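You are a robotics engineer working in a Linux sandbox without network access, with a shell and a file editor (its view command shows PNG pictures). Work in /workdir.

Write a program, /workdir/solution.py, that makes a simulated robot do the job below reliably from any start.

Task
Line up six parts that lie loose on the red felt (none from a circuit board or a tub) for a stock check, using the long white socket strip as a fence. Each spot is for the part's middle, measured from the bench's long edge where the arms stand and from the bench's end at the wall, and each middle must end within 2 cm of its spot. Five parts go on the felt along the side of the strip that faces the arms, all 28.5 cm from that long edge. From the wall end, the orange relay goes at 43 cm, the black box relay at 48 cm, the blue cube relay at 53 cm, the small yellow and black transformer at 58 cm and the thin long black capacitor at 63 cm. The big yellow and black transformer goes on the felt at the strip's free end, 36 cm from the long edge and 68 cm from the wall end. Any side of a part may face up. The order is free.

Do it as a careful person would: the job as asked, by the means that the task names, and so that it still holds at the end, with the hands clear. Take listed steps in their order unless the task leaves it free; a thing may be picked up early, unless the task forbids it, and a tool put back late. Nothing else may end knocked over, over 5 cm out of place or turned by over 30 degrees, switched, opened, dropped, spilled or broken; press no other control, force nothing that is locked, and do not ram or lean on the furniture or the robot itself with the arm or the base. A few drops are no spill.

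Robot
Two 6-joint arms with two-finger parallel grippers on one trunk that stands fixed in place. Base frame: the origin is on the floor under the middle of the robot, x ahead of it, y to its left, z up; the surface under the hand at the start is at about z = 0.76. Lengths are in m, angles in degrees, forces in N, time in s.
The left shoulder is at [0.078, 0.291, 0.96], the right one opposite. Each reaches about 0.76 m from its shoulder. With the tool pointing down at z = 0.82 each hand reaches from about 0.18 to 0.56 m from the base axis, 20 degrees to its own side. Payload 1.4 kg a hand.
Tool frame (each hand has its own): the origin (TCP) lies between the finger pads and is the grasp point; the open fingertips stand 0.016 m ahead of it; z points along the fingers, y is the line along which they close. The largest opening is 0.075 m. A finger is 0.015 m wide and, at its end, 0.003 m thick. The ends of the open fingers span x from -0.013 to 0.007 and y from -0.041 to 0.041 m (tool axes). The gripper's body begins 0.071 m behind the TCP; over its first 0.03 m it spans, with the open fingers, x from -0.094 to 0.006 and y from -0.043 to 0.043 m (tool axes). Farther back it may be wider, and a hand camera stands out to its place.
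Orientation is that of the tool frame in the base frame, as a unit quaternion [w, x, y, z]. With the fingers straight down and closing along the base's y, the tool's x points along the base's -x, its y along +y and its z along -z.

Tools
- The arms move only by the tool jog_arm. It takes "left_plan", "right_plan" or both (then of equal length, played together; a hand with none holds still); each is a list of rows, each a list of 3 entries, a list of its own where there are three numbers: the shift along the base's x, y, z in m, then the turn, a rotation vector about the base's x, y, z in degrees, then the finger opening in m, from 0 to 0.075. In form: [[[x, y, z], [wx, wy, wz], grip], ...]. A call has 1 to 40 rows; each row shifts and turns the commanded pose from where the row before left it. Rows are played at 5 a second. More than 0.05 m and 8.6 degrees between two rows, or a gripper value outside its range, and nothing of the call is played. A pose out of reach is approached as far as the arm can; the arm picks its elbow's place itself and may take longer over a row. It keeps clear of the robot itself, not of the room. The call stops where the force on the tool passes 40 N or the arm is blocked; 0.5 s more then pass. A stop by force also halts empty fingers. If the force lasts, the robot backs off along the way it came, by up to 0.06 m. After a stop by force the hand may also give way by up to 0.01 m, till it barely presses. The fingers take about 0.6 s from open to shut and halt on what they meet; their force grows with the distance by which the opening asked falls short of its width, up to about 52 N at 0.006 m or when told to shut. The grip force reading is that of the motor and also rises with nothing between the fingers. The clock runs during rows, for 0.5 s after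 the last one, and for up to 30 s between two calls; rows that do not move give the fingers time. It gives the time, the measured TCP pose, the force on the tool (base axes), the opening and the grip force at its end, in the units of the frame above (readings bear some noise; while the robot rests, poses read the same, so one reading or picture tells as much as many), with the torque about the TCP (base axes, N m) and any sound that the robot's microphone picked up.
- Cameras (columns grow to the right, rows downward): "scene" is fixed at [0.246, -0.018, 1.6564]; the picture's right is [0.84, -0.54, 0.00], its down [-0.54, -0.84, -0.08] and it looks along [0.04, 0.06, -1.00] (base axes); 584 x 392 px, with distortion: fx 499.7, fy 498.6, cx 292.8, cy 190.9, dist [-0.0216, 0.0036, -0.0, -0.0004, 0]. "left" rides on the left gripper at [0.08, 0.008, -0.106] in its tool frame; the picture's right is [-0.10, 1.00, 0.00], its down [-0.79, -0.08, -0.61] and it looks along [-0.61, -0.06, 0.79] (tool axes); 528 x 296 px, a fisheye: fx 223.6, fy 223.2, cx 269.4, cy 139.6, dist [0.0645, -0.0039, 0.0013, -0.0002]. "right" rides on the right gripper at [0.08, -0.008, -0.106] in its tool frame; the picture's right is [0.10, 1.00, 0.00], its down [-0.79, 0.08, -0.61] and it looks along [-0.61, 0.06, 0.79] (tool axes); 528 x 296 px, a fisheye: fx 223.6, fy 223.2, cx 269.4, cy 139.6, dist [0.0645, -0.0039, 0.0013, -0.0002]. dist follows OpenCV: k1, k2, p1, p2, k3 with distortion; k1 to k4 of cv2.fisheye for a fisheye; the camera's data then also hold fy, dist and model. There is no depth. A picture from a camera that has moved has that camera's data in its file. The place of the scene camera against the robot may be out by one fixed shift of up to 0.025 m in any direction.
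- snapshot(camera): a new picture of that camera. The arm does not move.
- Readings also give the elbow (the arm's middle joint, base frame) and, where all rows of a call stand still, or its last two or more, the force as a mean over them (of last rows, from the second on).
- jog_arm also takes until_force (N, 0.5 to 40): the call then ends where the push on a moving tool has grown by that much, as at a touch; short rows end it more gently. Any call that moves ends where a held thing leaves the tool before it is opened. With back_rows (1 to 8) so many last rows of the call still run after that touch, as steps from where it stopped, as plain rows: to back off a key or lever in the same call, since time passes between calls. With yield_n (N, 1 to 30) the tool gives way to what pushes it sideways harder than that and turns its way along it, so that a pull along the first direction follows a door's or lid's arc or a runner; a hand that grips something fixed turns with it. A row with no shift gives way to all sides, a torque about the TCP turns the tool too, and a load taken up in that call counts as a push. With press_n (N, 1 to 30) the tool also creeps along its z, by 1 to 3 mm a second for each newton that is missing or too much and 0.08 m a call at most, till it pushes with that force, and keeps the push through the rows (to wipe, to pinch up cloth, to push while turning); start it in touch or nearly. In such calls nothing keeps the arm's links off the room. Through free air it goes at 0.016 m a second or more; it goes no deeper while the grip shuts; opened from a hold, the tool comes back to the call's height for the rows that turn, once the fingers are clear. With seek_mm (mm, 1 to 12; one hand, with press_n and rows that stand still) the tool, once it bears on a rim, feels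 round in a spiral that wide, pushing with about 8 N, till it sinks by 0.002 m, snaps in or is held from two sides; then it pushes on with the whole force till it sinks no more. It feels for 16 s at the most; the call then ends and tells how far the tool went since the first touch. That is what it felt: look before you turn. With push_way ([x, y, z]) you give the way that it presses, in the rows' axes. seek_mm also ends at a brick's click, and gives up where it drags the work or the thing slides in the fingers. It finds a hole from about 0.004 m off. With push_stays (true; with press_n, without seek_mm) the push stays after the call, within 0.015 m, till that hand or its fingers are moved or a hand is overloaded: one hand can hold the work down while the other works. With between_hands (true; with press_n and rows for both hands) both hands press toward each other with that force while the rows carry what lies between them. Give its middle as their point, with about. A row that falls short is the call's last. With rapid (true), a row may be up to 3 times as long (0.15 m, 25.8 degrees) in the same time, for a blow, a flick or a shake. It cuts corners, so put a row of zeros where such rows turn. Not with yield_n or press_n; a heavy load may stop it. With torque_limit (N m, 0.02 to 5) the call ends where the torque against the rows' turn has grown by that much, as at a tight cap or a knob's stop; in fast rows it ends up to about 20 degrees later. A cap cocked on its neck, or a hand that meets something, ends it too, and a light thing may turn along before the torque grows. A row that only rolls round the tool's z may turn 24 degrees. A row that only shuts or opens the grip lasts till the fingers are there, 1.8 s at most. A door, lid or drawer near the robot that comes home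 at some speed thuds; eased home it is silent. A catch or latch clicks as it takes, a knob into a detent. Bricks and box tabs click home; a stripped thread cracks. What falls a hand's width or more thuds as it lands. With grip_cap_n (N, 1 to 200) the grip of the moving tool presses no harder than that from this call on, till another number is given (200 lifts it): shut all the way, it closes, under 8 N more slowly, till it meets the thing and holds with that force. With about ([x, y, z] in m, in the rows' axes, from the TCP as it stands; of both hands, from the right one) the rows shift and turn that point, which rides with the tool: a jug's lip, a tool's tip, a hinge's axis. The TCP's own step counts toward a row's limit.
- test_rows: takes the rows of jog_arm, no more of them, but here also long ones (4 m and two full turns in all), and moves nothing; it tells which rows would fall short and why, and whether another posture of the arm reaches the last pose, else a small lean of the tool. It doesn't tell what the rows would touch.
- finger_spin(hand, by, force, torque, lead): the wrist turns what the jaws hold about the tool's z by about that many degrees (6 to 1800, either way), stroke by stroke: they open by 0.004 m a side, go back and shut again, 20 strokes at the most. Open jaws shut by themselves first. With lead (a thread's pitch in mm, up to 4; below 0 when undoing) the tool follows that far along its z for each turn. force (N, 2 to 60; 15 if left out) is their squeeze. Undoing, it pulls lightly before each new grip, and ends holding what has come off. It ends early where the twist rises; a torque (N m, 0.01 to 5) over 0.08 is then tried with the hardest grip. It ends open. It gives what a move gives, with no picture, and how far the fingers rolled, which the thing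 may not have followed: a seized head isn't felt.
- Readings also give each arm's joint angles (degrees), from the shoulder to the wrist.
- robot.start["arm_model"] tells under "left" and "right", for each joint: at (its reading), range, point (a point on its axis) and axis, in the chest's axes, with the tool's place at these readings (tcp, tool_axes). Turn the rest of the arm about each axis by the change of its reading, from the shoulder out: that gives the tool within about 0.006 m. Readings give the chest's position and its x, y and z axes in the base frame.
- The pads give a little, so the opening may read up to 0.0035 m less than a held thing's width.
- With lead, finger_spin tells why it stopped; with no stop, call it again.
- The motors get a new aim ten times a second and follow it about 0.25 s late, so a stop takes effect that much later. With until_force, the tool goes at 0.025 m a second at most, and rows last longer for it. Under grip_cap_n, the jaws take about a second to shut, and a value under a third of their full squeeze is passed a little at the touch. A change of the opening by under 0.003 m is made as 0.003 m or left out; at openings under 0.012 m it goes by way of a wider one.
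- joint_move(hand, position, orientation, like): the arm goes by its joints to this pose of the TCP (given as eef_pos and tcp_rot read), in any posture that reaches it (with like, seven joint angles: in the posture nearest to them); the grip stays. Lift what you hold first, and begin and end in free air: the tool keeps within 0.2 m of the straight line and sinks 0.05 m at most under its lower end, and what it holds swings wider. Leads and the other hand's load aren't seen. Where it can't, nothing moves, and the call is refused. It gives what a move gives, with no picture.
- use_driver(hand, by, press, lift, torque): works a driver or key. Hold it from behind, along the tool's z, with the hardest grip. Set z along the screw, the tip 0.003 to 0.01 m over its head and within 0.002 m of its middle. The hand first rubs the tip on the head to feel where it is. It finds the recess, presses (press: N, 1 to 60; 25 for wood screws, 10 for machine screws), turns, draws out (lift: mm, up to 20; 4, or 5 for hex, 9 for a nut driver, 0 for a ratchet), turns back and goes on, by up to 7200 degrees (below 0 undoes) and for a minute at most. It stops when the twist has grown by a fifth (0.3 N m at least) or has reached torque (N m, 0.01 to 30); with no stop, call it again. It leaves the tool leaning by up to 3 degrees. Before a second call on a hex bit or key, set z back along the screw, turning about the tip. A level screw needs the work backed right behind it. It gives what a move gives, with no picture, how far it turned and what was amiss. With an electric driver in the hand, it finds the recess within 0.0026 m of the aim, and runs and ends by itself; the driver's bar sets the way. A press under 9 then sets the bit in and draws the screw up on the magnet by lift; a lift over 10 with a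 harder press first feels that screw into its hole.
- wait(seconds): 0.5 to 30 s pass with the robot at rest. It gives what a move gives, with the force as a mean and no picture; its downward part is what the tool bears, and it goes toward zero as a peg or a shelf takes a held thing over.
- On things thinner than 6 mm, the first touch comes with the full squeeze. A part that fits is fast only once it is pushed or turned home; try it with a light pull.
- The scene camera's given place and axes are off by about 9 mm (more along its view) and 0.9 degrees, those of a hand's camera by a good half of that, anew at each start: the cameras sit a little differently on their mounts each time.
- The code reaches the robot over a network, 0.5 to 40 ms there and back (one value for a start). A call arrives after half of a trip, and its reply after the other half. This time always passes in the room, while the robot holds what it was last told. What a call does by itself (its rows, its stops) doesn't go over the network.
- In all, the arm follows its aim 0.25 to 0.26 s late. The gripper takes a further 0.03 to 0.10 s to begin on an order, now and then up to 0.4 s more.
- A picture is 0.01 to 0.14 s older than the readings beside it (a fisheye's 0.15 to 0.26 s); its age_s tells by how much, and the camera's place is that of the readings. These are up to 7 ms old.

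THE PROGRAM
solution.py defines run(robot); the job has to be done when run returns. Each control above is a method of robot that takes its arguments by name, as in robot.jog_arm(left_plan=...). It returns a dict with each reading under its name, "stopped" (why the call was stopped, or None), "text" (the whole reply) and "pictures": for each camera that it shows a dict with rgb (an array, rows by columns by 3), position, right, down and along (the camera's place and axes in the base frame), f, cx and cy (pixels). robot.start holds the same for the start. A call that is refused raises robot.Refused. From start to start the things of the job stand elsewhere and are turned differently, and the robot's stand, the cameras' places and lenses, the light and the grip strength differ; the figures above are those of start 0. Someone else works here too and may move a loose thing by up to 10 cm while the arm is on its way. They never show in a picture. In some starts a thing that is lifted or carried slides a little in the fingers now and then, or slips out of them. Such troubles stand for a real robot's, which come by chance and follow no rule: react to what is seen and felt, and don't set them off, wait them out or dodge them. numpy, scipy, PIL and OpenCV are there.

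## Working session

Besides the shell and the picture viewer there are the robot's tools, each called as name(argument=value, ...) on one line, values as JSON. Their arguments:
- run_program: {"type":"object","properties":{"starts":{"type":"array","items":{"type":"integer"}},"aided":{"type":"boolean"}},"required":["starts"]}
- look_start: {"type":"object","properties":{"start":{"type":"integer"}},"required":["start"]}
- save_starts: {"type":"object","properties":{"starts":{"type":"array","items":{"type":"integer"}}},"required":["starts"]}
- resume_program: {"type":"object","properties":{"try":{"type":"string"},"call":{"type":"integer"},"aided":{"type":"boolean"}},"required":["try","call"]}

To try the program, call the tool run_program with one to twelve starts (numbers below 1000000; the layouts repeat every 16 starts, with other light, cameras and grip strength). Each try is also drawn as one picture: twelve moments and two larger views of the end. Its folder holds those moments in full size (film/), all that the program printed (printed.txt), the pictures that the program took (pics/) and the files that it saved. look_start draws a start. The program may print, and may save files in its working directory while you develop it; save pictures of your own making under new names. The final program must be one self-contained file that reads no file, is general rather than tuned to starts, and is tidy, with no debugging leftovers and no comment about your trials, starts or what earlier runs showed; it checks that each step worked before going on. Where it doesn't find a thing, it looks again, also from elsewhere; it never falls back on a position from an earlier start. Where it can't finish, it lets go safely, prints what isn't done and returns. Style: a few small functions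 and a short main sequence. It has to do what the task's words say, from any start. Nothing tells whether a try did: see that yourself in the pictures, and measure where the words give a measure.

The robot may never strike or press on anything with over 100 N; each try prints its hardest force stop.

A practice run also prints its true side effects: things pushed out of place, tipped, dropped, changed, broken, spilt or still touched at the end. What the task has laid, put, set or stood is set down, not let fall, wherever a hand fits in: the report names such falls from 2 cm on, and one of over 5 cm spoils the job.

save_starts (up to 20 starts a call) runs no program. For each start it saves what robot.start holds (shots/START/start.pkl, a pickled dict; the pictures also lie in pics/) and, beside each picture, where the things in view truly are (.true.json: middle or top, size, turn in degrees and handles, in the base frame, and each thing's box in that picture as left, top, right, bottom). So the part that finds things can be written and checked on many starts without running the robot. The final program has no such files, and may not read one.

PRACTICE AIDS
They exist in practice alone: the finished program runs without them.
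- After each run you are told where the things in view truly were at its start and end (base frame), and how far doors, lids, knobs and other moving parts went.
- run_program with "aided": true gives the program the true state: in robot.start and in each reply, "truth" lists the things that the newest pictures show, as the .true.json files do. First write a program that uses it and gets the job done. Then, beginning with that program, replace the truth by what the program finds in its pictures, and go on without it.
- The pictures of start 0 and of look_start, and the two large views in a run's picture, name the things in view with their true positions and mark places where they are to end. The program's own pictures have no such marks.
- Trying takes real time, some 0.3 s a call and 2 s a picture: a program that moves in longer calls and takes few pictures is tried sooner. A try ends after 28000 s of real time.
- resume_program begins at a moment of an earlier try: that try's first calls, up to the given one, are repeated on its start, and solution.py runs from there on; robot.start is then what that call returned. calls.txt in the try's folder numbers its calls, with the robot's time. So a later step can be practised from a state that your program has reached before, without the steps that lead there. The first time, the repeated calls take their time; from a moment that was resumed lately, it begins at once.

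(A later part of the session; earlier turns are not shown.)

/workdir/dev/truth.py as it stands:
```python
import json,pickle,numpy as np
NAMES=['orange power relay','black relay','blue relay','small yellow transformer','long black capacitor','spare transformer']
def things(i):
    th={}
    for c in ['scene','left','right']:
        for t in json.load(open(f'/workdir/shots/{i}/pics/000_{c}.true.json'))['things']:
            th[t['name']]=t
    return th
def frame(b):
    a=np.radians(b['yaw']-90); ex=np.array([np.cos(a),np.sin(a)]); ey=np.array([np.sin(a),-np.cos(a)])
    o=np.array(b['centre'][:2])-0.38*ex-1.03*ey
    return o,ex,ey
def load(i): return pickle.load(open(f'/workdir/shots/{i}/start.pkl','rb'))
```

View /workdir/dev/m_right1.png

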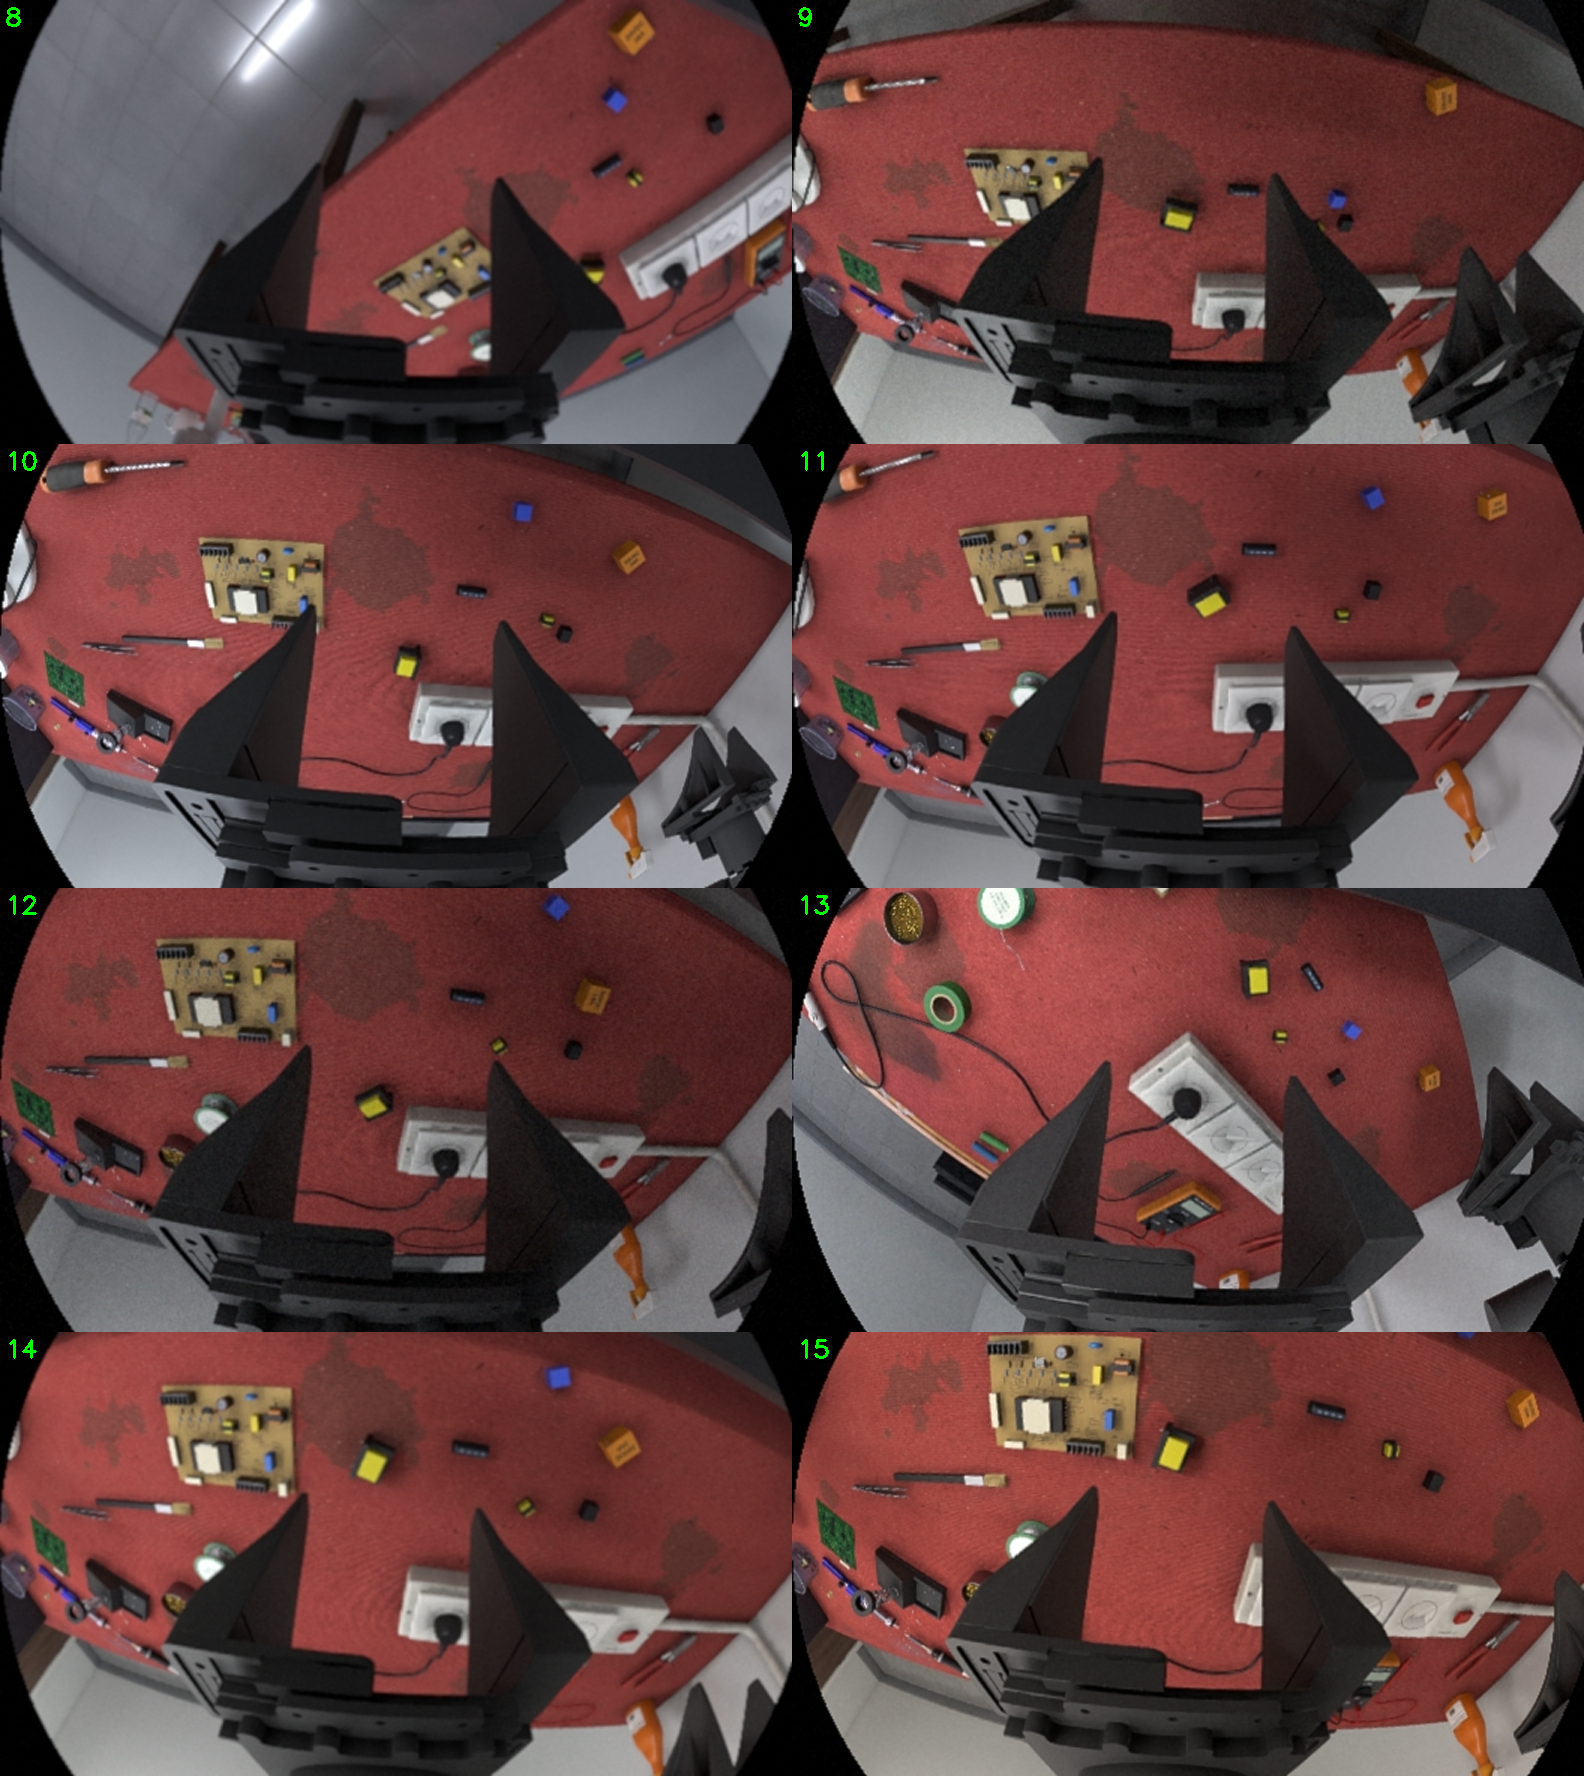

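look_start(start=7)

```text
time_s: 0.0
left_eef_pos: [0.2722, -0.0107, 0.974]
left_tcp_rot: [0.002, 0.002, 1.0, 0.002]
left_wrist_force: [0.1, 0.0, -0.5]
left_moment: [0.01, -0.03, -0.03]
left_opening: 0.0749
left_gripper_force: 0.0
left_joint angles: [50.6, 30.0, 0.0, 67.9, 82.1, 90.3, 50.3]
left_elbow: [0.156, 0.1819, 1.1891]
right_eef_pos: [0.3462, -0.3562, 0.9465]
right_tcp_rot: [0.003, -0.004, 1.0, 0.002]
right_wrist_force: [-0.2, -0.1, 0.3]
right_moment: [-0.02, 0.01, -0.01]
right_opening: 0.0749
right_gripper_force: 0.1
right_joint angles: [-9.7, 13.8, 0.0, 96.7, 69.2, 89.7, -10.2]
right_elbow: [0.1419, -0.3141, 1.216]
chest position: [0.0001, 0.0001, 0.9599]
chest axes: [[1.0, -0.0002, 0.0], [0.0002, 1.0, 0.0], [0.0, 0.0, 1.0]]
pictures: runs/002_start7/pics/000_scene.png, runs/002_start7/pics/000_right.png, runs/002_start7/pics/000_left.png
```

```bash
cd /workdir; cat > dev/base.py <<'E'
import numpy as np, pickle, time
from scipy.spatial.transform import Rotation as Rot
DOWN = np.diag([-1.0, 1.0, -1.0])
def tool_rot(yaw, lean):
    return Rot.from_euler('z', yaw, degrees=True).as_matrix() @ Rot.from_euler('y', -lean, degrees=True).as_matrix() @ DOWN
def qmat(q): return Rot.from_quat([q[1], q[2], q[3], q[0]]).as_matrix()
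LOG=[]
class Arm:
    def __init__(s, robot, side):
        s.robot, s.side = robot, side
        s.last = robot.start
        s.cp = np.array(robot.start[side+'_eef_pos']); s.cR = qmat(robot.start[side+'_tcp_rot']); s.grip=0.075
    def pos(s): return np.array(s.last[s.side+'_eef_pos'])
    def rot(s): return qmat(s.last[s.side+'_tcp_rot'])
    def go(s, p, R, grip=None, step=0.03, tag='', hold=0, **kw):
        if grip is not None: s.grip=grip
        d=np.array(p)-s.cp; w=Rot.from_matrix(R@s.cR.T).as_rotvec(degrees=True)
        n=int(max(1,np.ceil(np.linalg.norm(d)/step),np.ceil(np.linalg.norm(w)/8)))
        rows=[[(d/n).tolist(),(w/n).tolist(),s.grip]]*n+[[[0,0,0],[0,0,0],s.grip]]*hold
        t=time.time()
        s.last=s.robot.jog_arm(**{s.side+'_plan':rows},**kw)
        s.cp=np.array(p,float); s.cR=R
        e=Rot.from_matrix(s.rot()@R.T).as_rotvec(degrees=True)
        print(tag,s.side,'t%.1f'%s.last['time_s'],'cmd',s.cp.round(4),'err mm',((s.pos()-s.cp)*1000).round(1),'rot',e.round(1),'F',s.last[s.side+'_wrist_force'],s.last['stopped'],list(s.last.get('pictures',{})),'%.1fs'%(time.time()-t))
        return s.last
    def snap(s,cam=None,tag=''):
        r=s.robot.snapshot(camera=cam or s.side)
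        LOG.append(dict(tag=tag,side=s.side,cam=cam or s.side,cp=s.cp.copy(),cR=s.cR.copy(),last={k:v for k,v in s.last.items() if k!='pictures'},snap=r))
        return r
def save(): pickle.dump(LOG,open('log.pkl','wb'))
E
cat > dev/e1.py <<'E'
def run(robot):
    print([m for m in dir(robot) if not m.startswith('_')])
    L,R=Arm(robot,'left'),Arm(robot,'right')
    r=R.go([0.25,-0.4,0.95],tool_rot(0,0)); print(r['text']); print(r.keys())
    L.go([0.25,0.38,0.95],tool_rot(0,0))
    r=L.snap('scene'); print(r['text']); print(r.keys())
    r=L.snap(); 
    print(robot.wait(seconds=1)['text'])
    print(robot.test_rows(left_plan=[[[0.5,-0.3,-0.1],[0,0,0],0.075]])['text'])
    for p,y,l in [([0.3,0.2,0.95],0,0),([0.35,0.1,0.95],0,0),([0.35,0.1,0.88],0,0),([0.35,0.1,0.83],0,0),([0.35,0.1,0.83],-40,0),([0.35,0.1,0.83],30,0),([0.35,0.1,0.83],0,20),([0.35,0.1,0.83],-30,30),([0.46,0.05,0.83],-20,30),([0.46,0.05,0.90],-20,30),([0.3,0.05,0.90],-20,0),([0.3,0.05,0.90],0,-20),([0.25,0.2,0.85],0,0),([0.25,0.38,0.95],0,0)]:
        L.go(p,tool_rot(y,l)); L.snap()
    for p,y,l in [([0.3,-0.2,0.95],0,0),([0.35,-0.05,0.95],0,0),([0.35,-0.05,0.88],0,0),([0.35,-0.05,0.83],0,0),([0.35,-0.05,0.83],40,0),([0.35,-0.05,0.83],-30,0),([0.35,-0.05,0.83],0,20),([0.35,-0.05,0.83],30,30),([0.53,-0.1,0.85],20,35),([0.46,-0.05,0.90],20,30),([0.3,-0.05,0.90],20,0),([0.3,-0.05,0.90],0,-20),([0.25,-0.4,0.95],0,0)]:
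        R.go(p,tool_rot(y,l)); R.snap()
    save()
E
cat dev/base.py dev/e1.py > solution.py
```

```text
(no output)
```

run_program(starts=[0], aided=true)

```text
start 0: the program ran to its end; ended at 49 s after 60 calls; force stops 0; side effects: none; picture: runs/003_start0/film.png
truly, at the start (base frame, m): orange power relay middle [0.265, 0.206, 0.77], turned 48.0 degrees; repair bench middle [0.57, -0.44, 0.745], turned 90.0 degrees; blue relay middle [0.287, 0.034, 0.767], turned 121.0 degrees; small yellow transformer middle [0.395, 0.012, 0.767], turned -160.0 degrees; black relay middle [0.39, 0.11, 0.767], turned 90.0 degrees; long black capacitor middle [0.35, -0.03, 0.766], turned -180.0 degrees; spare transformer middle [0.381, -0.138, 0.775], turned -118.0 degrees; yellow box capacitor middle [0.348, -0.23, 0.77], turned 90.0 degrees; blue disc varistor middle [0.323, -0.234, 0.77], turned 90.0 degrees; blue box capacitor middle [0.387, -0.218, 0.77], turned 90.0 degrees; brown can capacitor middle [0.33, -0.262, 0.77], turned 90.0 degrees; yellow taped choke middle [0.354, -0.26, 0.77], turned 90.0 degrees; green power supply board middle [0.37, -0.27, 0.769], turned 90.0 degrees; soldering iron plug middle [0.558, -0.01, 0.804], turned 90.0 degrees; bench mains switch middle [0.55, 0.251, 0.797], turned to -12.0 degrees (shut -12.0, open 12.0); solder wire reel middle [0.548, -0.287, 0.774], turned 70.0 degrees
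truly, at the end (base frame, m): orange power relay middle [0.265, 0.206, 0.77], turned 48.0 degrees; repair bench middle [0.57, -0.44, 0.745], turned 90.0 degrees; blue relay middle [0.287, 0.034, 0.767], turned 121.0 degrees; small yellow transformer middle [0.395, 0.012, 0.767], turned -160.0 degrees; black relay middle [0.39, 0.11, 0.767], turned 90.0 degrees; long black capacitor middle [0.35, -0.03, 0.766], turned -180.0 degrees; spare transformer middle [0.381, -0.138, 0.775], turned -118.0 degrees; cross screwdriver middle [0.23, -0.45, 0.775], turned 90.0 degrees; brown can capacitor middle [0.33, -0.262, 0.77], turned 90.0 degrees; yellow taped choke middle [0.354, -0.26, 0.77], turned 90.0 degrees; blue disc varistor middle [0.323, -0.234, 0.77], turned 90.0 degrees; green power supply board middle [0.37, -0.27, 0.769], turned 90.0 degrees; yellow box capacitor middle [0.348, -0.23, 0.77], turned 90.0 degrees; bottom right parts cabinet drawer middle [0.015, 0.509, 0.949], slid to 0.0 (shut 0.0, open 0.125); blue box capacitor middle [0.387, -0.218, 0.77], turned 90.0 degrees; black flux brush middle [0.469, -0.428, 0.764], turned 93.0 degrees
truly, parts that move: bench mains switch turns from -12 (shut) to 12 (open) degrees: -12 at the start, -12 to -12 on the way, -12 at the end; bottom right parts cabinet drawer slides from 0 (shut) to 125 (open) mm: 0 at the start, 0 to 0 on the way, 0 at the end
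.4] None [] 1.3s
 left t15.5 cmd [0.35 0.1  0.83] err mm [-1.5 -0.2 -3.7] rot [ 0.3  0.7 -0.3] F [4.9, -2.5, -0.8] None [] 1.6s
 left t17.0 cmd [0.35 0.1  0.83] err mm [-0.4  1.2 -2.1] rot [-0.2  0.7  0.4] F [3.3, -2.2, -0.8] None [] 0.9s
 left t18.3 cmd [0.35 0.1  0.83] err mm [-0.9 -0.1 -2.3] rot [0.2 0.3 0. ] F [2.0, -4.0, -0.1] None [] 1.2s
 left t19.8 cmd [0.46 0.05 0.83] err mm [-4.6 -1.6  3.3] rot [-0.5 -0.2 -0.5] F [-7.1, 4.8, 0.2] None [] 0.9s
 left t20.9 cmd [0.46 0.05 0.9 ] err mm [-2.4 -3.4 -7.3] rot [ 0.1  0.7 -0.5] F [5.8, -3.5, -0.8] None [] 0.8s
 left t22.7 cmd [0.3  0.05 0.9 ] err mm [ 1.5  0.8 -1. ] rot [ 0.5 -0.2 -0.1] F [-1.6, 2.8, -0.9] None [] 1.2s
 left t24.0 cmd [0.3  0.05 0.9 ] err mm [-0.8 -0.1  2.2] rot [ 0.1 -0.7 -0.7] F [-5.9, 4.2, -1.2] None [] 1.3s
 left t25.7 cmd [0.25 0.2  0.85] err mm [ 0.6 -0.1 -0.3] rot [-0.2  0.3 -0.1] F [5.1, -4.4, -0.7] None [] 1.6s
 left t27.6 cmd [0.25 0.38 0.95] err mm [-1.2  1.4  2. ] rot [ 0.5 -0.1  0. ] F [-4.3, -2.8, -2.1] None [] 2.1s
 right t29.5 cmd [ 0.3  -0.2   0.95] err mm [-3.  -0.4  0. ] rot [ 0.5 -0.3  0. ] F [-3.9, -1.8, -1.9] None [] 1.3s
 right t31.3 cmd [ 0.35 -0.05  0.95] err mm [-2.9 -1.2  2.2] rot [ 0.7 -0.2  0.1] F [-5.6, -5.3, -2.4] None [] 1.0s
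 right t32.4 cmd [ 0.35 -0.05  0.88] err mm [-0.6  1.9  7. ] rot [ 0.9 -0.5  0. ] F [-0.8, -0.4, 1.3] None [] 0.9s
 right t33.3 cmd [ 0.35 -0.05  0.83] err mm [-1.   2.   4.9] rot [ 0.9 -0.5 -0.1] F [0.2, -0.2, 1.1] None [] 0.7s
 right t34.9 cmd [ 0.35 -0.05  0.83] err mm [-1.2 -0.7  1.7] rot [ 0.4 -0.1 -0.5] F [2.3, 0.6, 0.7] None [] 1.8s
 right t37.2 cmd [ 0.35 -0.05  0.83] err mm [-2.5  0.9 -4. ] rot [-0.5  0.7  0.5] F [4.9, 4.4, -1.3] None [] 3.0s
 right t38.8 cmd [ 0.35 -0.05  0.83] err mm [-1.5 -0.5 -3.8] rot [-0.2  0.7 -0.6] F [5.8, 4.1, -0.6] None [] 1.3s
 right t40.2 cmd [ 0.35 -0.05  0.83] err mm [-1.6 -0.1 -3.1] rot [-0.4  0.4 -0.2] F [3.0, 6.2, -1.3] None [] 1.5s
 right t42.1 cmd [ 0.53 -0.1   0.85] err mm [-1.1  1.1  4.2] rot [ 0.2 -0.5 -0. ] F [-10.1, -3.2, 0.5] None [] 1.5s
 right t43.4 cmd [ 0.46 -0.05  0.9 ] err mm [-0.5 -0.4 -4.2] rot [-0.   0.3  0.3] F [3.4, 1.0, -3.0] None [] 0.9s
 right t45.1 cmd [ 0.3  -0.05  0.9 ] err mm [ 2.1 -1.1 -2.6] rot [-0.3 -0.2  0. ] F [5.0, 4.2, -0.2] None [] 1.9s
 right t46.5 cmd [ 0.3  -0.05  0.9 ] err mm [-1.6 -0.5  1. ] rot [ 0.3 -1.   0.5] F [-5.5, -3.6, -0.7] None [] 1.0s
 right t49.4 cmd [ 0.25 -0.4   0.95] err mm [-3.6  0.7 -1.8] rot [0.2 1.3 0.1] F [1.7, 0.6, -1.3] None [] 3.2s
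```

```bash
cd /workdir/runs/003_start0; ls . film | head -40; head -120 printed.txt | cut -c1-260; head -5 calls.txt | cut -c1-200; ls pics | head
```

```text
.:
calls.txt
film
film.png
log.pkl
pics
printed.txt
solution.py

film:
00_0s.png
01_5s.png
02_11s.png
03_11s.png
04_17s.png
05_23s.png
06_30s.png
07_35s.png
08_40s.png
09_40s.png
10_46s.png
11_49s.png
['Refused', 'start']
 right t2.7 cmd [ 0.25 -0.4   0.95] err mm [ 0.1 -0.7  2. ] rot [-0.5 -0.2  0. ] F [0.6, 0.2, 1.7] None [] 1.7s
time_s: 2.7
left_eef_pos: [0.2947, 0.1595, 0.9725]
left_tcp_rot: [0.002, 0.0, 1.0, 0.003]
left_wrist_force: [-0.3, -0.3, -0.1]
left_moment: [-0.02, 0.01, -0.05]
left_opening: 0.0749
left_gripper_force: 0.1
left_joint angles: [27.0, 8.6, 0.0, 97.0, 74.3, 90.4, 27.0]
left_elbow: [0.1129, 0.273, 1.2209]
right_eef_pos: [0.2501, -0.4007, 0.952]
right_tcp_rot: [0.002, 0.0, 1.0, -0.004]
right_wrist_force: [0.6, 0.2, 1.7]
right_moment: [-0.06, 0.06, -0.07]
right_opening: 0.0749
right_gripper_force: 0.1
right_joint angles: [-23.0, -3.7, 0.0, 114.5, 68.8, 90.4, -23.0]
right_elbow: [0.0629, -0.3011, 1.2229]
right joints allow a turn about the tool's z of: [150.0, -100.0]
chest position: [-0.0001, -0.0002, 0.96]
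chest axes: [[1.0, 0.0, 0.0], [0.0, 1.0, 0.0], [0.0, 0.0, 1.0]]
dict_keys(['stopped', 'text', 'time_s', 'left_eef_pos', 'left_tcp_rot', 'left_wrist_force', 'left_moment', 'left_opening', 'left_gripper_force', 'left_joint angles', 'left_elbow', 'right_eef_pos', 'right_tcp_rot', 'right_wrist_force', 'right_moment', 'right_op
 left t4.8 cmd [0.25 0.38 0.95] err mm [0.1 0.9 1.4] rot [ 0.7 -0.1  0.2] F [1.2, -0.3, 1.1] None [] 2.0s
taken
dict_keys(['stopped', 'text', 'taken', 'truth', 'pictures'])
time_s: 6.4
left_eef_pos: [0.25, 0.3809, 0.9514]
left_tcp_rot: [0.0, -0.002, 1.0, 0.006]
left_wrist_force: [1.2, 0.2, 1.2]
left_mean force: [1.69, -0.01, 1.19]
left_moment: [0.06, 0.04, 0.03]
left_opening: 0.0749
left_gripper_force: 0.0
left_joint angles: [-18.7, -5.2, 0.0, 116.0, 68.9, 90.6, -18.5]
left_elbow: [0.0561, 0.299, 1.2229]
right_eef_pos: [0.2499, -0.4007, 0.9519]
right_tcp_rot: [0.002, 0.0, 1.0, -0.004]
right_wrist_force: [1.1, 0.2, 1.5]
right_mean force: [1.27, 0.1, 1.24]
right_moment: [-0.07, 0.04, -0.03]
right_opening: 0.0749
right_gripper_force: 0.0
right_joint angles: [-23.0, -3.7, 0.0, 114.6, 68.8, 90.4, -23.0]
right_elbow: [0.0629, -0.3011, 1.2229]
chest position: [-0.0001, -0.0002, 0.96]
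chest axes: [[1.0, 0.0, 0.0], [0.0, 1.0, 0.0], [0.0, 0.0, 1.0]]
left hand would fall short: row 1 (row 1: joint 4 at its end (1 is at the shoulder); short by 0.282 m and 0.0 degrees; no clear posture reaches the last pose from here)
 left t8.3 cmd [0.3  0.2  0.95] err mm [-5.4 -0.4 -1.4] rot [-0.1 -0.1  0. ] F [-4.2, 2.6, -1.3] None [] 1.7s
 left t9.6 cmd [0.35 0.1  0.95] err mm [-1.7  0.   0.7] rot [-0.5 -0.2  0. ] F [-6.5, 4.5, -3.0] None [] 1.1s
 left t10.7 cmd [0.35 0.1  0.88] err mm [ 0.9 -1.6  6.2] rot [-0.7 -0.6  0.1] F [0.2, 0.3, 1.6] None [] 0.8s
 left t11.6 cmd [0.35 0.1  0.83] err mm [ 2.1 -2.   7.9] rot [-0.7 -0.6  0.2] F [1.5, -0.7, 1.5] None [] 0.9s
 left t13.1 cmd [0.35 0.1  0.83] err mm [-1.6  0.   2.8] rot [-0.5 -0.1  0.6] F [-2.4, 2.1, 0.4] None [] 1.3s
 left t15.5 cmd [0.35 0.1  0.83] err mm [-1.5 -0.2 -3.7] rot [ 0.3  0.7 -0.3] F [4.9, -2.5, -0.8] None [] 1.6s
 left t17.0 cmd [0.35 0.1  0.83] err mm [-0.4  1.2 -2.1] rot [-0.2  0.7  0.4] F [3.3, -2.2, -0.8] None [] 0.9s
 left t18.3 cmd [0.35 0.1  0.83] err mm [-0.9 -0.1 -2.3] rot [0.2 0.3 0. ] F [2.0, -4.0, -0.1] None [] 1.2s
 left t19.8 cmd [0.46 0.05 0.83] err mm [-4.6 -1.6  3.3] rot [-0.5 -0.2 -0.5] F [-7.1, 4.8, 0.2] None [] 0.9s
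 left t20.9 cmd [0.46 0.05 0.9 ] err mm [-2.4 -3.4 -7.3] rot [ 0.1  0.7 -0.5] F [5.8, -3.5, -0.8] None [] 0.8s
 left t22.7 cmd [0.3  0.05 0.9 ] err mm [ 1.5  0.8 -1. ] rot [ 0.5 -0.2 -0.1] F [-1.6, 2.8, -0.9] None [] 1.2s
 left t24.0 cmd [0.3  0.05 0.9 ] err mm [-0.8 -0.1  2.2] rot [ 0.1 -0.7 -0.7] F [-5.9, 4.2, -1.2] None [] 1.3s
 left t25.7 cmd [0.25 0.2  0.85] err mm [ 0.6 -0.1 -0.3] rot [-0.2  0.3 -0.1] F [5.1, -4.4, -0.7] None [] 1.6s
 left t27.6 cmd [0.25 0.38 0.95] err mm [-1.2  1.4  2. ] rot [ 0.5 -0.1  0. ] F [-4.3, -2.8, -2.1] None [] 2.1s
 right t29.5 cmd [ 0.3  -0.2   0.95] err mm [-3.  -0.4  0. ] rot [ 0.5 -0.3  0. ] F [-3.9, -1.8, -1.9] None [] 1.3s
 right t31.3 cmd [ 0.35 -0.05  0.95] err mm [-2.9 -1.2  2.2] rot [ 0.7 -0.2  0.1] F [-5.6, -5.3, -2.4] None [] 1.0s
 right t32.4 cmd [ 0.35 -0.05  0.88] err mm [-0.6  1.9  7. ] rot [ 0.9 -0.5  0. ] F [-0.8, -0.4, 1.3] None [] 0.9s
 right t33.3 cmd [ 0.35 -0.05  0.83] err mm [-1.   2.   4.9] rot [ 0.9 -0.5 -0.1] F [0.2, -0.2, 1.1] None [] 0.7s
 right t34.9 cmd [ 0.35 -0.05  0.83] err mm [-1.2 -0.7  1.7] rot [ 0.4 -0.1 -0.5] F [2.3, 0.6, 0.7] None [] 1.8s
 right t37.2 cmd [ 0.35 -0.05  0.83] err mm [-2.5  0.9 -4. ] rot [-0.5  0.7  0.5] F [4.9, 4.4, -1.3] None [] 3.0s
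 right t38.8 cmd [ 0.35 -0.05  0.83] err mm [-1.5 -0.5 -3.8] rot [-0.2  0.7 -0.6] F [5.8, 4.1, -0.6] None [] 1.3s
 right t40.2 cmd [ 0.35 -0.05  0.83] err mm [-1.6 -0.1 -3.1] rot [-0.4  0.4 -0.2] F [3.0, 6.2, -1.3] None [] 1.5s
 right t42.1 cmd [ 0.53 -0.1   0.85] err mm [-1.1  1.1  4.2] rot [ 0.2 -0.5 -0. ] F [-10.1, -3.2, 0.5] None [] 1.5s
 right t43.4 cmd [ 0.46 -0.05  0.9 ] err mm [-0.5 -0.4 -4.2] rot [-0.   0.3  0.3] F [3.4, 1.0, -3.0] None [] 0.9s
 right t45.1 cmd [ 0.3  -0.05  0.9 ] err mm [ 2.1 -1.1 -2.6] rot [-0.3 -0.2  0. ] F [5.0, 4.2, -0.2] None [] 1.9s
 right t46.5 cmd [ 0.3  -0.05  0.9 ] err mm [-1.6 -0.5  1. ] rot [ 0.3 -1.   0.5] F [-5.5, -3.6, -0.7] None [] 1.0s
 right t49.4 cmd [ 0.25 -0.4   0.95] err mm [-3.6  0.7 -1.8] rot [0.2 1.3 0.1] F [1.7, 0.6, -1.3] None [] 3.2s
1 2.7 s jog_arm
2 4.8 s jog_arm
3 4.8 s snapshot
4 4.8 s snapshot
5 6.4 s wait
000_left.json
000_left.png
000_right.json
000_right.png
000_scene.json
000_scene.png
003_scene.json
003_scene.png
004_left.json
004_left.png
```

```bash
cd /workdir/dev; cat > cam.py <<'E'
import numpy as np, cv2
from scipy.spatial.transform import Rotation as Rot
from scipy.optimize import least_squares
def camR(p): return np.array([p['right'],p['down'],p['along']],float).T
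def proj(p,P,R=None,t=None):
    R=camR(p) if R is None else R; t=np.array(p['position']) if t is None else t
    c=(np.asarray(P)-t)@R; k=p['dist']
    if p['model']=='fisheye':
        r=np.hypot(c[...,0],c[...,1])+1e-12; th=np.arctan2(r,c[...,2]); t2=th*th
        s=th*(1+t2*(k[0]+t2*(k[1]+t2*(k[2]+t2*k[3]))))/r
        x,y=c[...,0]*s,c[...,1]*s
    else:
        x,y=c[...,0]/c[...,2],c[...,1]/c[...,2]; r2=x*x+y*y; s=1+r2*(k[0]+r2*(k[1]+r2*k[4]))
        x,y=x*s+2*k[2]*x*y+k[3]*(r2+2*x*x),y*s+k[2]*(r2+2*y*y)+2*k[3]*x*y
    return np.stack([p['f']*x+p['cx'],p['fy']*y+p['cy']],-1)
def corners(t):
    s=np.array(t['size']); 
    if t.get('tilt',0)==90: 
        s=np.array([s[0],s[2],s[1]])
    c=np.array([[a,b,d] for a in(-.5,.5) for b in(-.5,.5) for d in(-.5,.5)])*s
    return c@Rot.from_euler('z',t['yaw'],degrees=True).as_matrix().T+t['centre']
USE=['orange power relay','black relay','blue relay','small yellow transformer','long black capacitor','spare transformer','yellow box capacitor','blue box capacitor','brown can capacitor','yellow taped choke']
def pnp(p,truth,sp=0.01):
    th=[t for t in truth if t['name'] in USE and 'box' in t]
    h,w=p['rgb'].shape[:2]
    th=[t for t in th if t['box'][0]>2 and t['box'][1]>2 and t['box'][2]<w-3]
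    R0=camR(p); t0=np.array(p['position'])
    def res(x):
        R=Rot.from_rotvec(x[:3]).as_matrix()@R0
        o=[x[3:]/sp,x[:3]/0.1]
        for t in th:
            u=proj(p,corners(t),R,t0+x[3:]); b=np.array(t['box'],float)
            o.append(np.r_[u.min(0),u.max(0)]-b)
        return np.concatenate(o)
    s=least_squares(res,np.zeros(6),loss='cauchy',f_scale=1.0)
    return s.x,len(th),np.median(abs(res(s.x)[6:])) if th else 0
E
python3 - <<'E'
from cam import *
import pickle
np.set_printoptions(precision=1,suppress=True)
LOG=pickle.load(open('../runs/003_start0/log.pkl','rb'))
ims=[]
for e in LOG:
    p=e['snap']['pictures'][e['cam']]; tr=e['snap']['truth']
    tr=tr['things'] if isinstance(tr,dict) else tr
    if e is LOG[1]: print(type(e['snap']['truth']), str(e['snap']['truth'])[:400])
    x,n,r=pnp(p,tr)
    tcp=np.array(e['last'][e['side']+'_eef_pos'])
    dt=x[3:]+Rot.from_rotvec(x[:3]).apply(tcp-p['position'])-(tcp-p['position'])
    print(e['cam'],e['cp']*100,'rot',np.degrees(x[:3]),'dpos',x[3:]*1000,'dtcp',dt*1000,n,round(r,2), 'toolrot',np.degrees(x[:3])@e['cR'])
    if e['cam']!='scene': ims.append(p['rgb'][:,:,::-1])
sel=[ims[i] for i in (0,2,4,5,7,8,9,12,23)]
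cv2.imwrite('t.png',np.vstack([np.hstack(sel[k:k+3]) for k in (0,3,6)]))
E
```

```text
scene [25. 38. 95.] rot [0. 0. 0.] dpos [0. 0. 0.] dtcp [0. 0. 0.] 0 0 toolrot [0. 0. 0.]
<class 'list'> [{'name': 'orange power relay', 'centre': [0.265, 0.206, 0.77], 'size': [0.029, 0.029, 0.02], 'yaw': 48.0, 'tilt': 0, 'foot_top_z': [0.76, 0.78]}, {'name': 'repair bench', 'centre': [0.57, -0.44, 0.745], 'size': [2.06, 0.76, 0.03], 'yaw': 90.0, 'tilt': 0, 'foot_top_z': [0.73, 0.76]}, {'name': 'blue relay', 'centre': [0.287, 0.034, 0.767], 'size': [0.016, 0.015, 0.015], 'yaw': 121.0, 'tilt': 0, 'fo
left [25. 38. 95.] rot [0. 0. 0.] dpos [0. 0. 0.] dtcp [0. 0. 0.] 0 0 toolrot [0. 0. 0.]
left [30. 20. 95.] rot [0. 0. 0.] dpos [0. 0. 0.] dtcp [0. 0. 0.] 0 0 toolrot [0. 0. 0.]
left [35. 10. 95.] rot [0. 0. 0.] dpos [0. 0. 0.] dtcp [0. 0. 0.] 0 0 toolrot [0. 0. 0.]
left [35. 10. 88.] rot [0. 0. 0.] dpos [0. 0. 0.] dtcp [0. 0. 0.] 0 0 toolrot [0. 0. 0.]
left [35. 10. 83.] rot [0. 0. 0.] dpos [0. 0. 0.] dtcp [0. 0. 0.] 0 0 toolrot [0. 0. 0.]
left [35. 10. 83.] rot [0. 0. 0.] dpos [0. 0. 0.] dtcp [0. 0. 0.] 0 0 toolrot [0. 0. 0.]
left [35. 10. 83.] rot [0. 0. 0.] dpos [0. 0. 0.] dtcp [0. 0. 0.] 0 0 toolrot [0. 0. 0.]
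left [35. 10. 83.] rot [0. 0. 0.] dpos [0. 0. 0.] dtcp [0. 0. 0.] 0 0 toolrot [0. 0. 0.]
left [35. 10. 83.] rot [0. 0. 0.] dpos [0. 0. 0.] dtcp [0. 0. 0.] 0 0 toolrot [0. 0. 0.]
left [46.  5. 83.] rot [0. 0. 0.] dpos [0. 0. 0.] dtcp [0. 0. 0.] 0 0 toolrot [0. 0. 0.]
left [46.  5. 90.] rot [0. 0. 0.] dpos [0. 0. 0.] dtcp [0. 0. 0.] 0 0 toolrot [0. 0. 0.]
left [30.  5. 90.] rot [0. 0. 0.] dpos [0. 0. 0.] dtcp [0. 0. 0.] 0 0 toolrot [0. 0. 0.]
left [30.  5. 90.] rot [0. 0. 0.] dpos [0. 0. 0.] dtcp [0. 0. 0.] 0 0 toolrot [0. 0. 0.]
left [25. 20. 85.] rot [0. 0. 0.] dpos [0. 0. 0.] dtcp [0. 0. 0.] 0 0 toolrot [0. 0. 0.]
left [25. 38. 95.] rot [0. 0. 0.] dpos [0. 0. 0.] dtcp [0. 0. 0.] 0 0 toolrot [0. 0. 0.]
right [ 30. -20.  95.] rot [0. 0. 0.] dpos [0. 0. 0.] dtcp [0. 0. 0.] 0 0 toolrot [0. 0. 0.]
right [35. -5. 95.] rot [0. 0. 0.] dpos [0. 0. 0.] dtcp [0. 0. 0.] 0 0 toolrot [0. 0. 0.]
right [35. -5. 88.] rot [0. 0. 0.] dpos [0. 0. 0.] dtcp [0. 0. 0.] 0 0 toolrot [0. 0. 0.]
right [35. -5. 83.] rot [0. 0. 0.] dpos [0. 0. 0.] dtcp [0. 0. 0.] 0 0 toolrot [0. 0. 0.]
right [35. -5. 83.] rot [0. 0. 0.] dpos [0. 0. 0.] dtcp [0. 0. 0.] 0 0 toolrot [0. 0. 0.]
right [35. -5. 83.] rot [0. 0. 0.] dpos [0. 0. 0.] dtcp [0. 0. 0.] 0 0 toolrot [0. 0. 0.]
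right [35. -5. 83.] rot [0. 0. 0.] dpos [0. 0. 0.] dtcp [0. 0. 0.] 0 0 toolrot [0. 0. 0.]
right [35. -5. 83.] rot [0. 0. 0.] dpos [0. 0. 0.] dtcp [0. 0. 0.] 0 0 toolrot [0. 0. 0.]
right [ 53. -10.  85.] rot [0. 0. 0.] dpos [0. 0. 0.] dtcp [0. 0. 0.] 0 0 toolrot [0. 0. 0.]
right [46. -5. 90.] rot [0. 0. 0.] dpos [0. 0. 0.] dtcp [0. 0. 0.] 0 0 toolrot [0. 0. 0.]
right [30. -5. 90.] rot [0. 0. 0.] dpos [0. 0. 0.] dtcp [0. 0. 0.] 0 0 toolrot [0. 0. 0.]
right [30. -5. 90.] rot [0. 0. 0.] dpos [0. 0. 0.] dtcp [0. 0. 0.] 0 0 toolrot [0. 0. 0.]
right [ 25. -40.  95.] rot [0. 0. 0.] dpos [0. 0. 0.] dtcp [0. 0. 0.] 0 0 toolrot [0. 0. 0.]
```

View /workdir/dev/t.png

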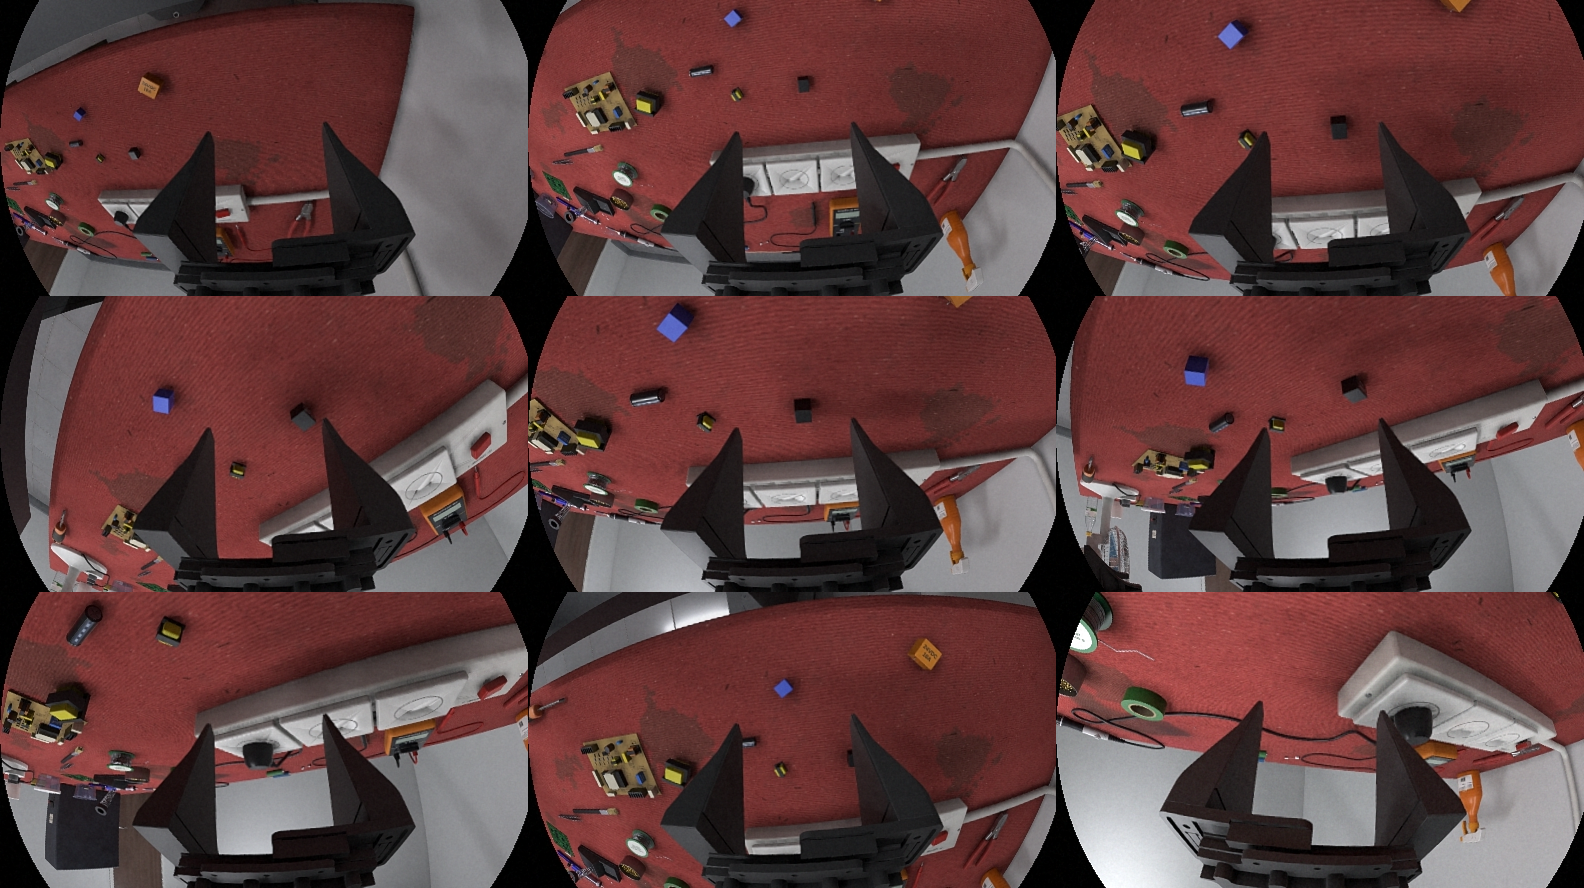

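```bash
cd /workdir/dev; ls ../runs/003_start0/pics | grep -c true; python3 - <<'E'
from cam import *
from truth import *
np.set_printoptions(precision=1,suppress=True,linewidth=150)
for cam in ['scene','left','right']:
  for i in range(16):
    s=load(i); p=s['pictures'][cam]; tr=json.load(open(f'../shots/{i}/pics/000_{cam}.true.json'))['things']
    x,n,r=pnp(p,tr,0.02 if cam=='scene' else 0.01)
    if cam=='scene': print(i,cam,'rot',np.degrees(x[:3]),'dpos',x[3:]*1000,n,round(r,2)); continue
    tcp=np.array(s[cam+'_eef_pos'])
    dt=x[3:]+Rot.from_rotvec(x[:3]).apply(tcp-p['position'])-(tcp-p['position'])
    print(i,cam,'rot',np.degrees(x[:3]),'dpos',x[3:]*1000,'dtcp',dt*1000,n,round(r,2))
E
```

```text
0
0 scene rot [-1.3  0.2  0.1] dpos [2.  2.2 2.2] 5 0.21
1 scene rot [-0.9  0.9 -0.4] dpos [ 7.4 -1.  -6.5] 10 0.56
2 scene rot [-0.6  1.  -0.1] dpos [-15.    2.8  -4.7] 10 0.46
3 scene rot [-0.6 -1.6 -0.3] dpos [-0.4 -3.   4.1] 6 0.54
4 scene rot [ 1.5 -0.5  0.2] dpos [-3.8 -6.4 -4.5] 10 0.47
5 scene rot [-1.1  0.5  0.4] dpos [  0.5   5.8 -15.3] 9 0.46
6 scene rot [ 0.5 -1.5  0.1] dpos [  4.7 -22.7 -11.2] 10 0.43
7 scene rot [ 1.1 -0.3  0.1] dpos [-1.4  1.  -2.1] 6 0.44
8 scene rot [ 0.1  0.4 -0.6] dpos [-5.3  9.9 -2. ] 10 0.37
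9 scene rot [-0.7  0.9 -0.2] dpos [-2.3  6.9 -1.5] 8 0.36
10 scene rot [ 0.9 -0.7 -0.9] dpos [ 1.9  1.7 11.1] 6 0.31
11 scene rot [0.1 0.3 0.3] dpos [-4.1 -8.2 -7.6] 9 0.63
12 scene rot [ 0.2 -0.5 -0.1] dpos [ -0.3  -3.9 -11. ] 9 0.39
13 scene rot [-1.6 -2.2  0.3] dpos [-24.   -1.4 -20.8] 6 0.42
14 scene rot [ 0.2  0.7 -0.2] dpos [  2.5 -11.3 -10.5] 9 0.44
15 scene rot [ 0.1  0.3 -0.5] dpos [11.2 -3.7  6.1] 8 0.42
0 left rot [ 0.9 -0.4 -0.7] dpos [-7.8  0.3 -1.8] dtcp [-7.1  0.8 -1.4] 10 0.42
1 left rot [ 0.1  2.  -4.2] dpos [7.9 8.1 4. ] dtcp [3.4 2.4 1.2] 10 0.48
2 left rot [-0.3 -0.1  0.7] dpos [-5.3 -5.7  0.3] dtcp [-5.1 -5.4  0.5] 9 0.46
3 left rot [ 1.2 -1.3 -0.7] dpos [-4.9 -3.8 -3.8] dtcp [-2.6 -2.7 -2. ] 9 0.44
4 left rot [3.5 5.2 0.5] dpos [ 1.4 -2.9 10.4] dtcp [-8.5  4.4  3.5] 10 0.47
5 left rot [ 1.8 -1.9  2.7] dpos [-4.6 -4.5 -4.9] dtcp [-0.8  2.7 -2.3] 10 0.44
6 left rot [-0.6 -0.3  0.9] dpos [-5.6  1.6  6.2] dtcp [-5.   1.8  6.6] 9 0.47
7 left rot [-2.4 -1.6  1.9] dpos [-7.3 -8.2 -0. ] dtcp [ -4.  -10.    2.6] 8 0.42
8 left rot [-1.5  0.1  2.8] dpos [-8.8 -0.5  0.6] dtcp [-8.7  0.5  0.6] 9 0.4
9 left rot [-0.1 -0.5 -3. ] dpos [-2.8  2.6  2.8] dtcp [-2.2 -1.8  3.6] 9 0.59
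10 left rot [-0.3  0.2 -0.7] dpos [ 1.  -0.2 -1.7] dtcp [ 0.6 -1.7 -1.9] 8 0.38
11 left rot [-2.7 -0.3  2.3] dpos [-8.9 -1.5 -2.4] dtcp [-7.9 -3.3 -1.5] 10 0.43
12 left rot [-1.4 -0.9 -3.2] dpos [-4.9 10.1  9.3] dtcp [-3.9  2.9 10.8] 10 0.72
13 left rot [ 0.1  2.1 -4.4] dpos [-0.6 15.9 -0.1] dtcp [-5.5 10.1 -3. ] 7 0.49
14 left rot [ 1.7 -1.6  1.6] dpos [-7.3 -5.6 -4.6] dtcp [-4.1 -0.2 -2.4] 8 0.64
15 left rot [ 0.4 -0.4  1.7] dpos [ 0.7 -7.7 -5.2] dtcp [ 1.7 -4.6 -4.7] 8 0.6
0 right rot [-3.8  2.7 -5. ] dpos [2.1 8.4 0.5] dtcp [-2.7 -5.5 -3.4] 10 0.53
1 right rot [ 0.7 -1.  -1. ] dpos [ 1.   3.4 -5.6] dtcp [ 3.   3.4 -4.1] 7 0.49
2 right rot [ 0.9 -3.5 -1.9] dpos [-14.3   1.3  -3. ] dtcp [-7.6  0.1  2.1] 10 0.46
3 right rot [-2.1 -2.1  2.5] dpos [-4.8  0.9 -6.3] dtcp [-1.4  0.7 -3.7] 9 0.41
4 right rot [ 1.4 -3.7  2.2] dpos [ -6.6  -1.  -13. ] dtcp [-0.2  4.8 -7.5] 10 0.38
5 right rot [-2.2  3.1 -4.7] dpos [-5.7 -0.8 15.8] dtcp [-11.1 -11.2  11.6] 10 0.38
6 right rot [-0.7  0.1 -1.1] dpos [-7.3 -0.3 -0.1] dtcp [-7.3 -3.  -0.2] 9 0.44
7 right rot [1.3 0.5 0.7] dpos [-2.3 10.7  6.1] dtcp [-3.3 14.1  5.7] 7 0.54
8 right rot [-1.   0.1 -2.8] dpos [ 2.5 -2.9 -4.6] dtcp [ 2.5 -8.6 -4.8] 9 0.51
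9 right rot [ 1.2 -2.7 -0.9] dpos [-5.7 14.6  2.5] dtcp [-0.6 15.5  6.6] 8 0.35
10 right rot [ 0.6 -1.   1.9] dpos [ 1.8 -1.  -5.3] dtcp [ 3.3  2.9 -3.7] 10 0.35
11 right rot [ 1.7 -0.8 -5.1] dpos [-7.6  6.7 -2.4] dtcp [-5.5  2.5 -1.1] 10 0.6
12 right rot [ 1.6 -5.6  2.4] dpos [-13.8   7.5 -14.6] dtcp [-4.2 13.7 -6.2] 10 0.52
13 right rot [ 0.1  1.7 -0.8] dpos [1.6 2.7 2.1] dtcp [-1.4  1.8 -0.1] 6 0.45
14 right rot [-4.7 -0.3  1.2] dpos [-2.5  4.2  1.6] dtcp [-2.  -2.9  1.6] 10 0.55
15 right rot [-4.1  1.6  1.9] dpos [3.  2.8 6.7] dtcp [-0.3 -2.2  3.9] 9 0.44
```

save_starts(starts=[16,17,18,19,20,21,22,23,24,25,26,27,28,29,30,31])

```text
shots/16: start.pkl, pics/000_scene.true.json, pics/000_right.true.json, pics/000_left.true.json
shots/17: start.pkl, pics/000_scene.true.json, pics/000_right.true.json, pics/000_left.true.json
shots/18: start.pkl, pics/000_scene.true.json, pics/000_right.true.json, pics/000_left.true.json
shots/19: start.pkl, pics/000_scene.true.json, pics/000_right.true.json, pics/000_left.true.json
shots/20: start.pkl, pics/000_scene.true.json, pics/000_right.true.json, pics/000_left.true.json
shots/21: start.pkl, pics/000_scene.true.json, pics/000_right.true.json, pics/000_left.true.json
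shots/22: start.pkl, pics/000_scene.true.json, pics/000_right.true.json, pics/000_left.true.json
shots/23: start.pkl, pics/000_scene.true.json, pics/000_right.true.json, pics/000_left.true.json
shots/24: start.pkl, pics/000_scene.true.json, pics/000_right.true.json, pics/000_left.true.json
shots/25: start.pkl, pics/000_scene.true.json, pics/000_right.true.json, pics/000_left.true.json
shots/26: start.pkl, pics/000_scene.true.json, pics/000_right.true.json, pics/000_left.true.json
shots/27: start.pkl, pics/000_scene.true.json, pics/000_right.true.json, pics/000_left.true.json
shots/28: start.pkl, pics/000_scene.true.json, pics/000_right.true.json, pics/000_left.true.json
shots/29: start.pkl, pics/000_scene.true.json, pics/000_right.true.json, pics/000_left.true.json
shots/30: start.pkl, pics/000_scene.true.json, pics/000_right.true.json, pics/000_left.true.json
shots/31: start.pkl, pics/000_scene.true.json, pics/000_right.true.json, pics/000_left.true.json
```

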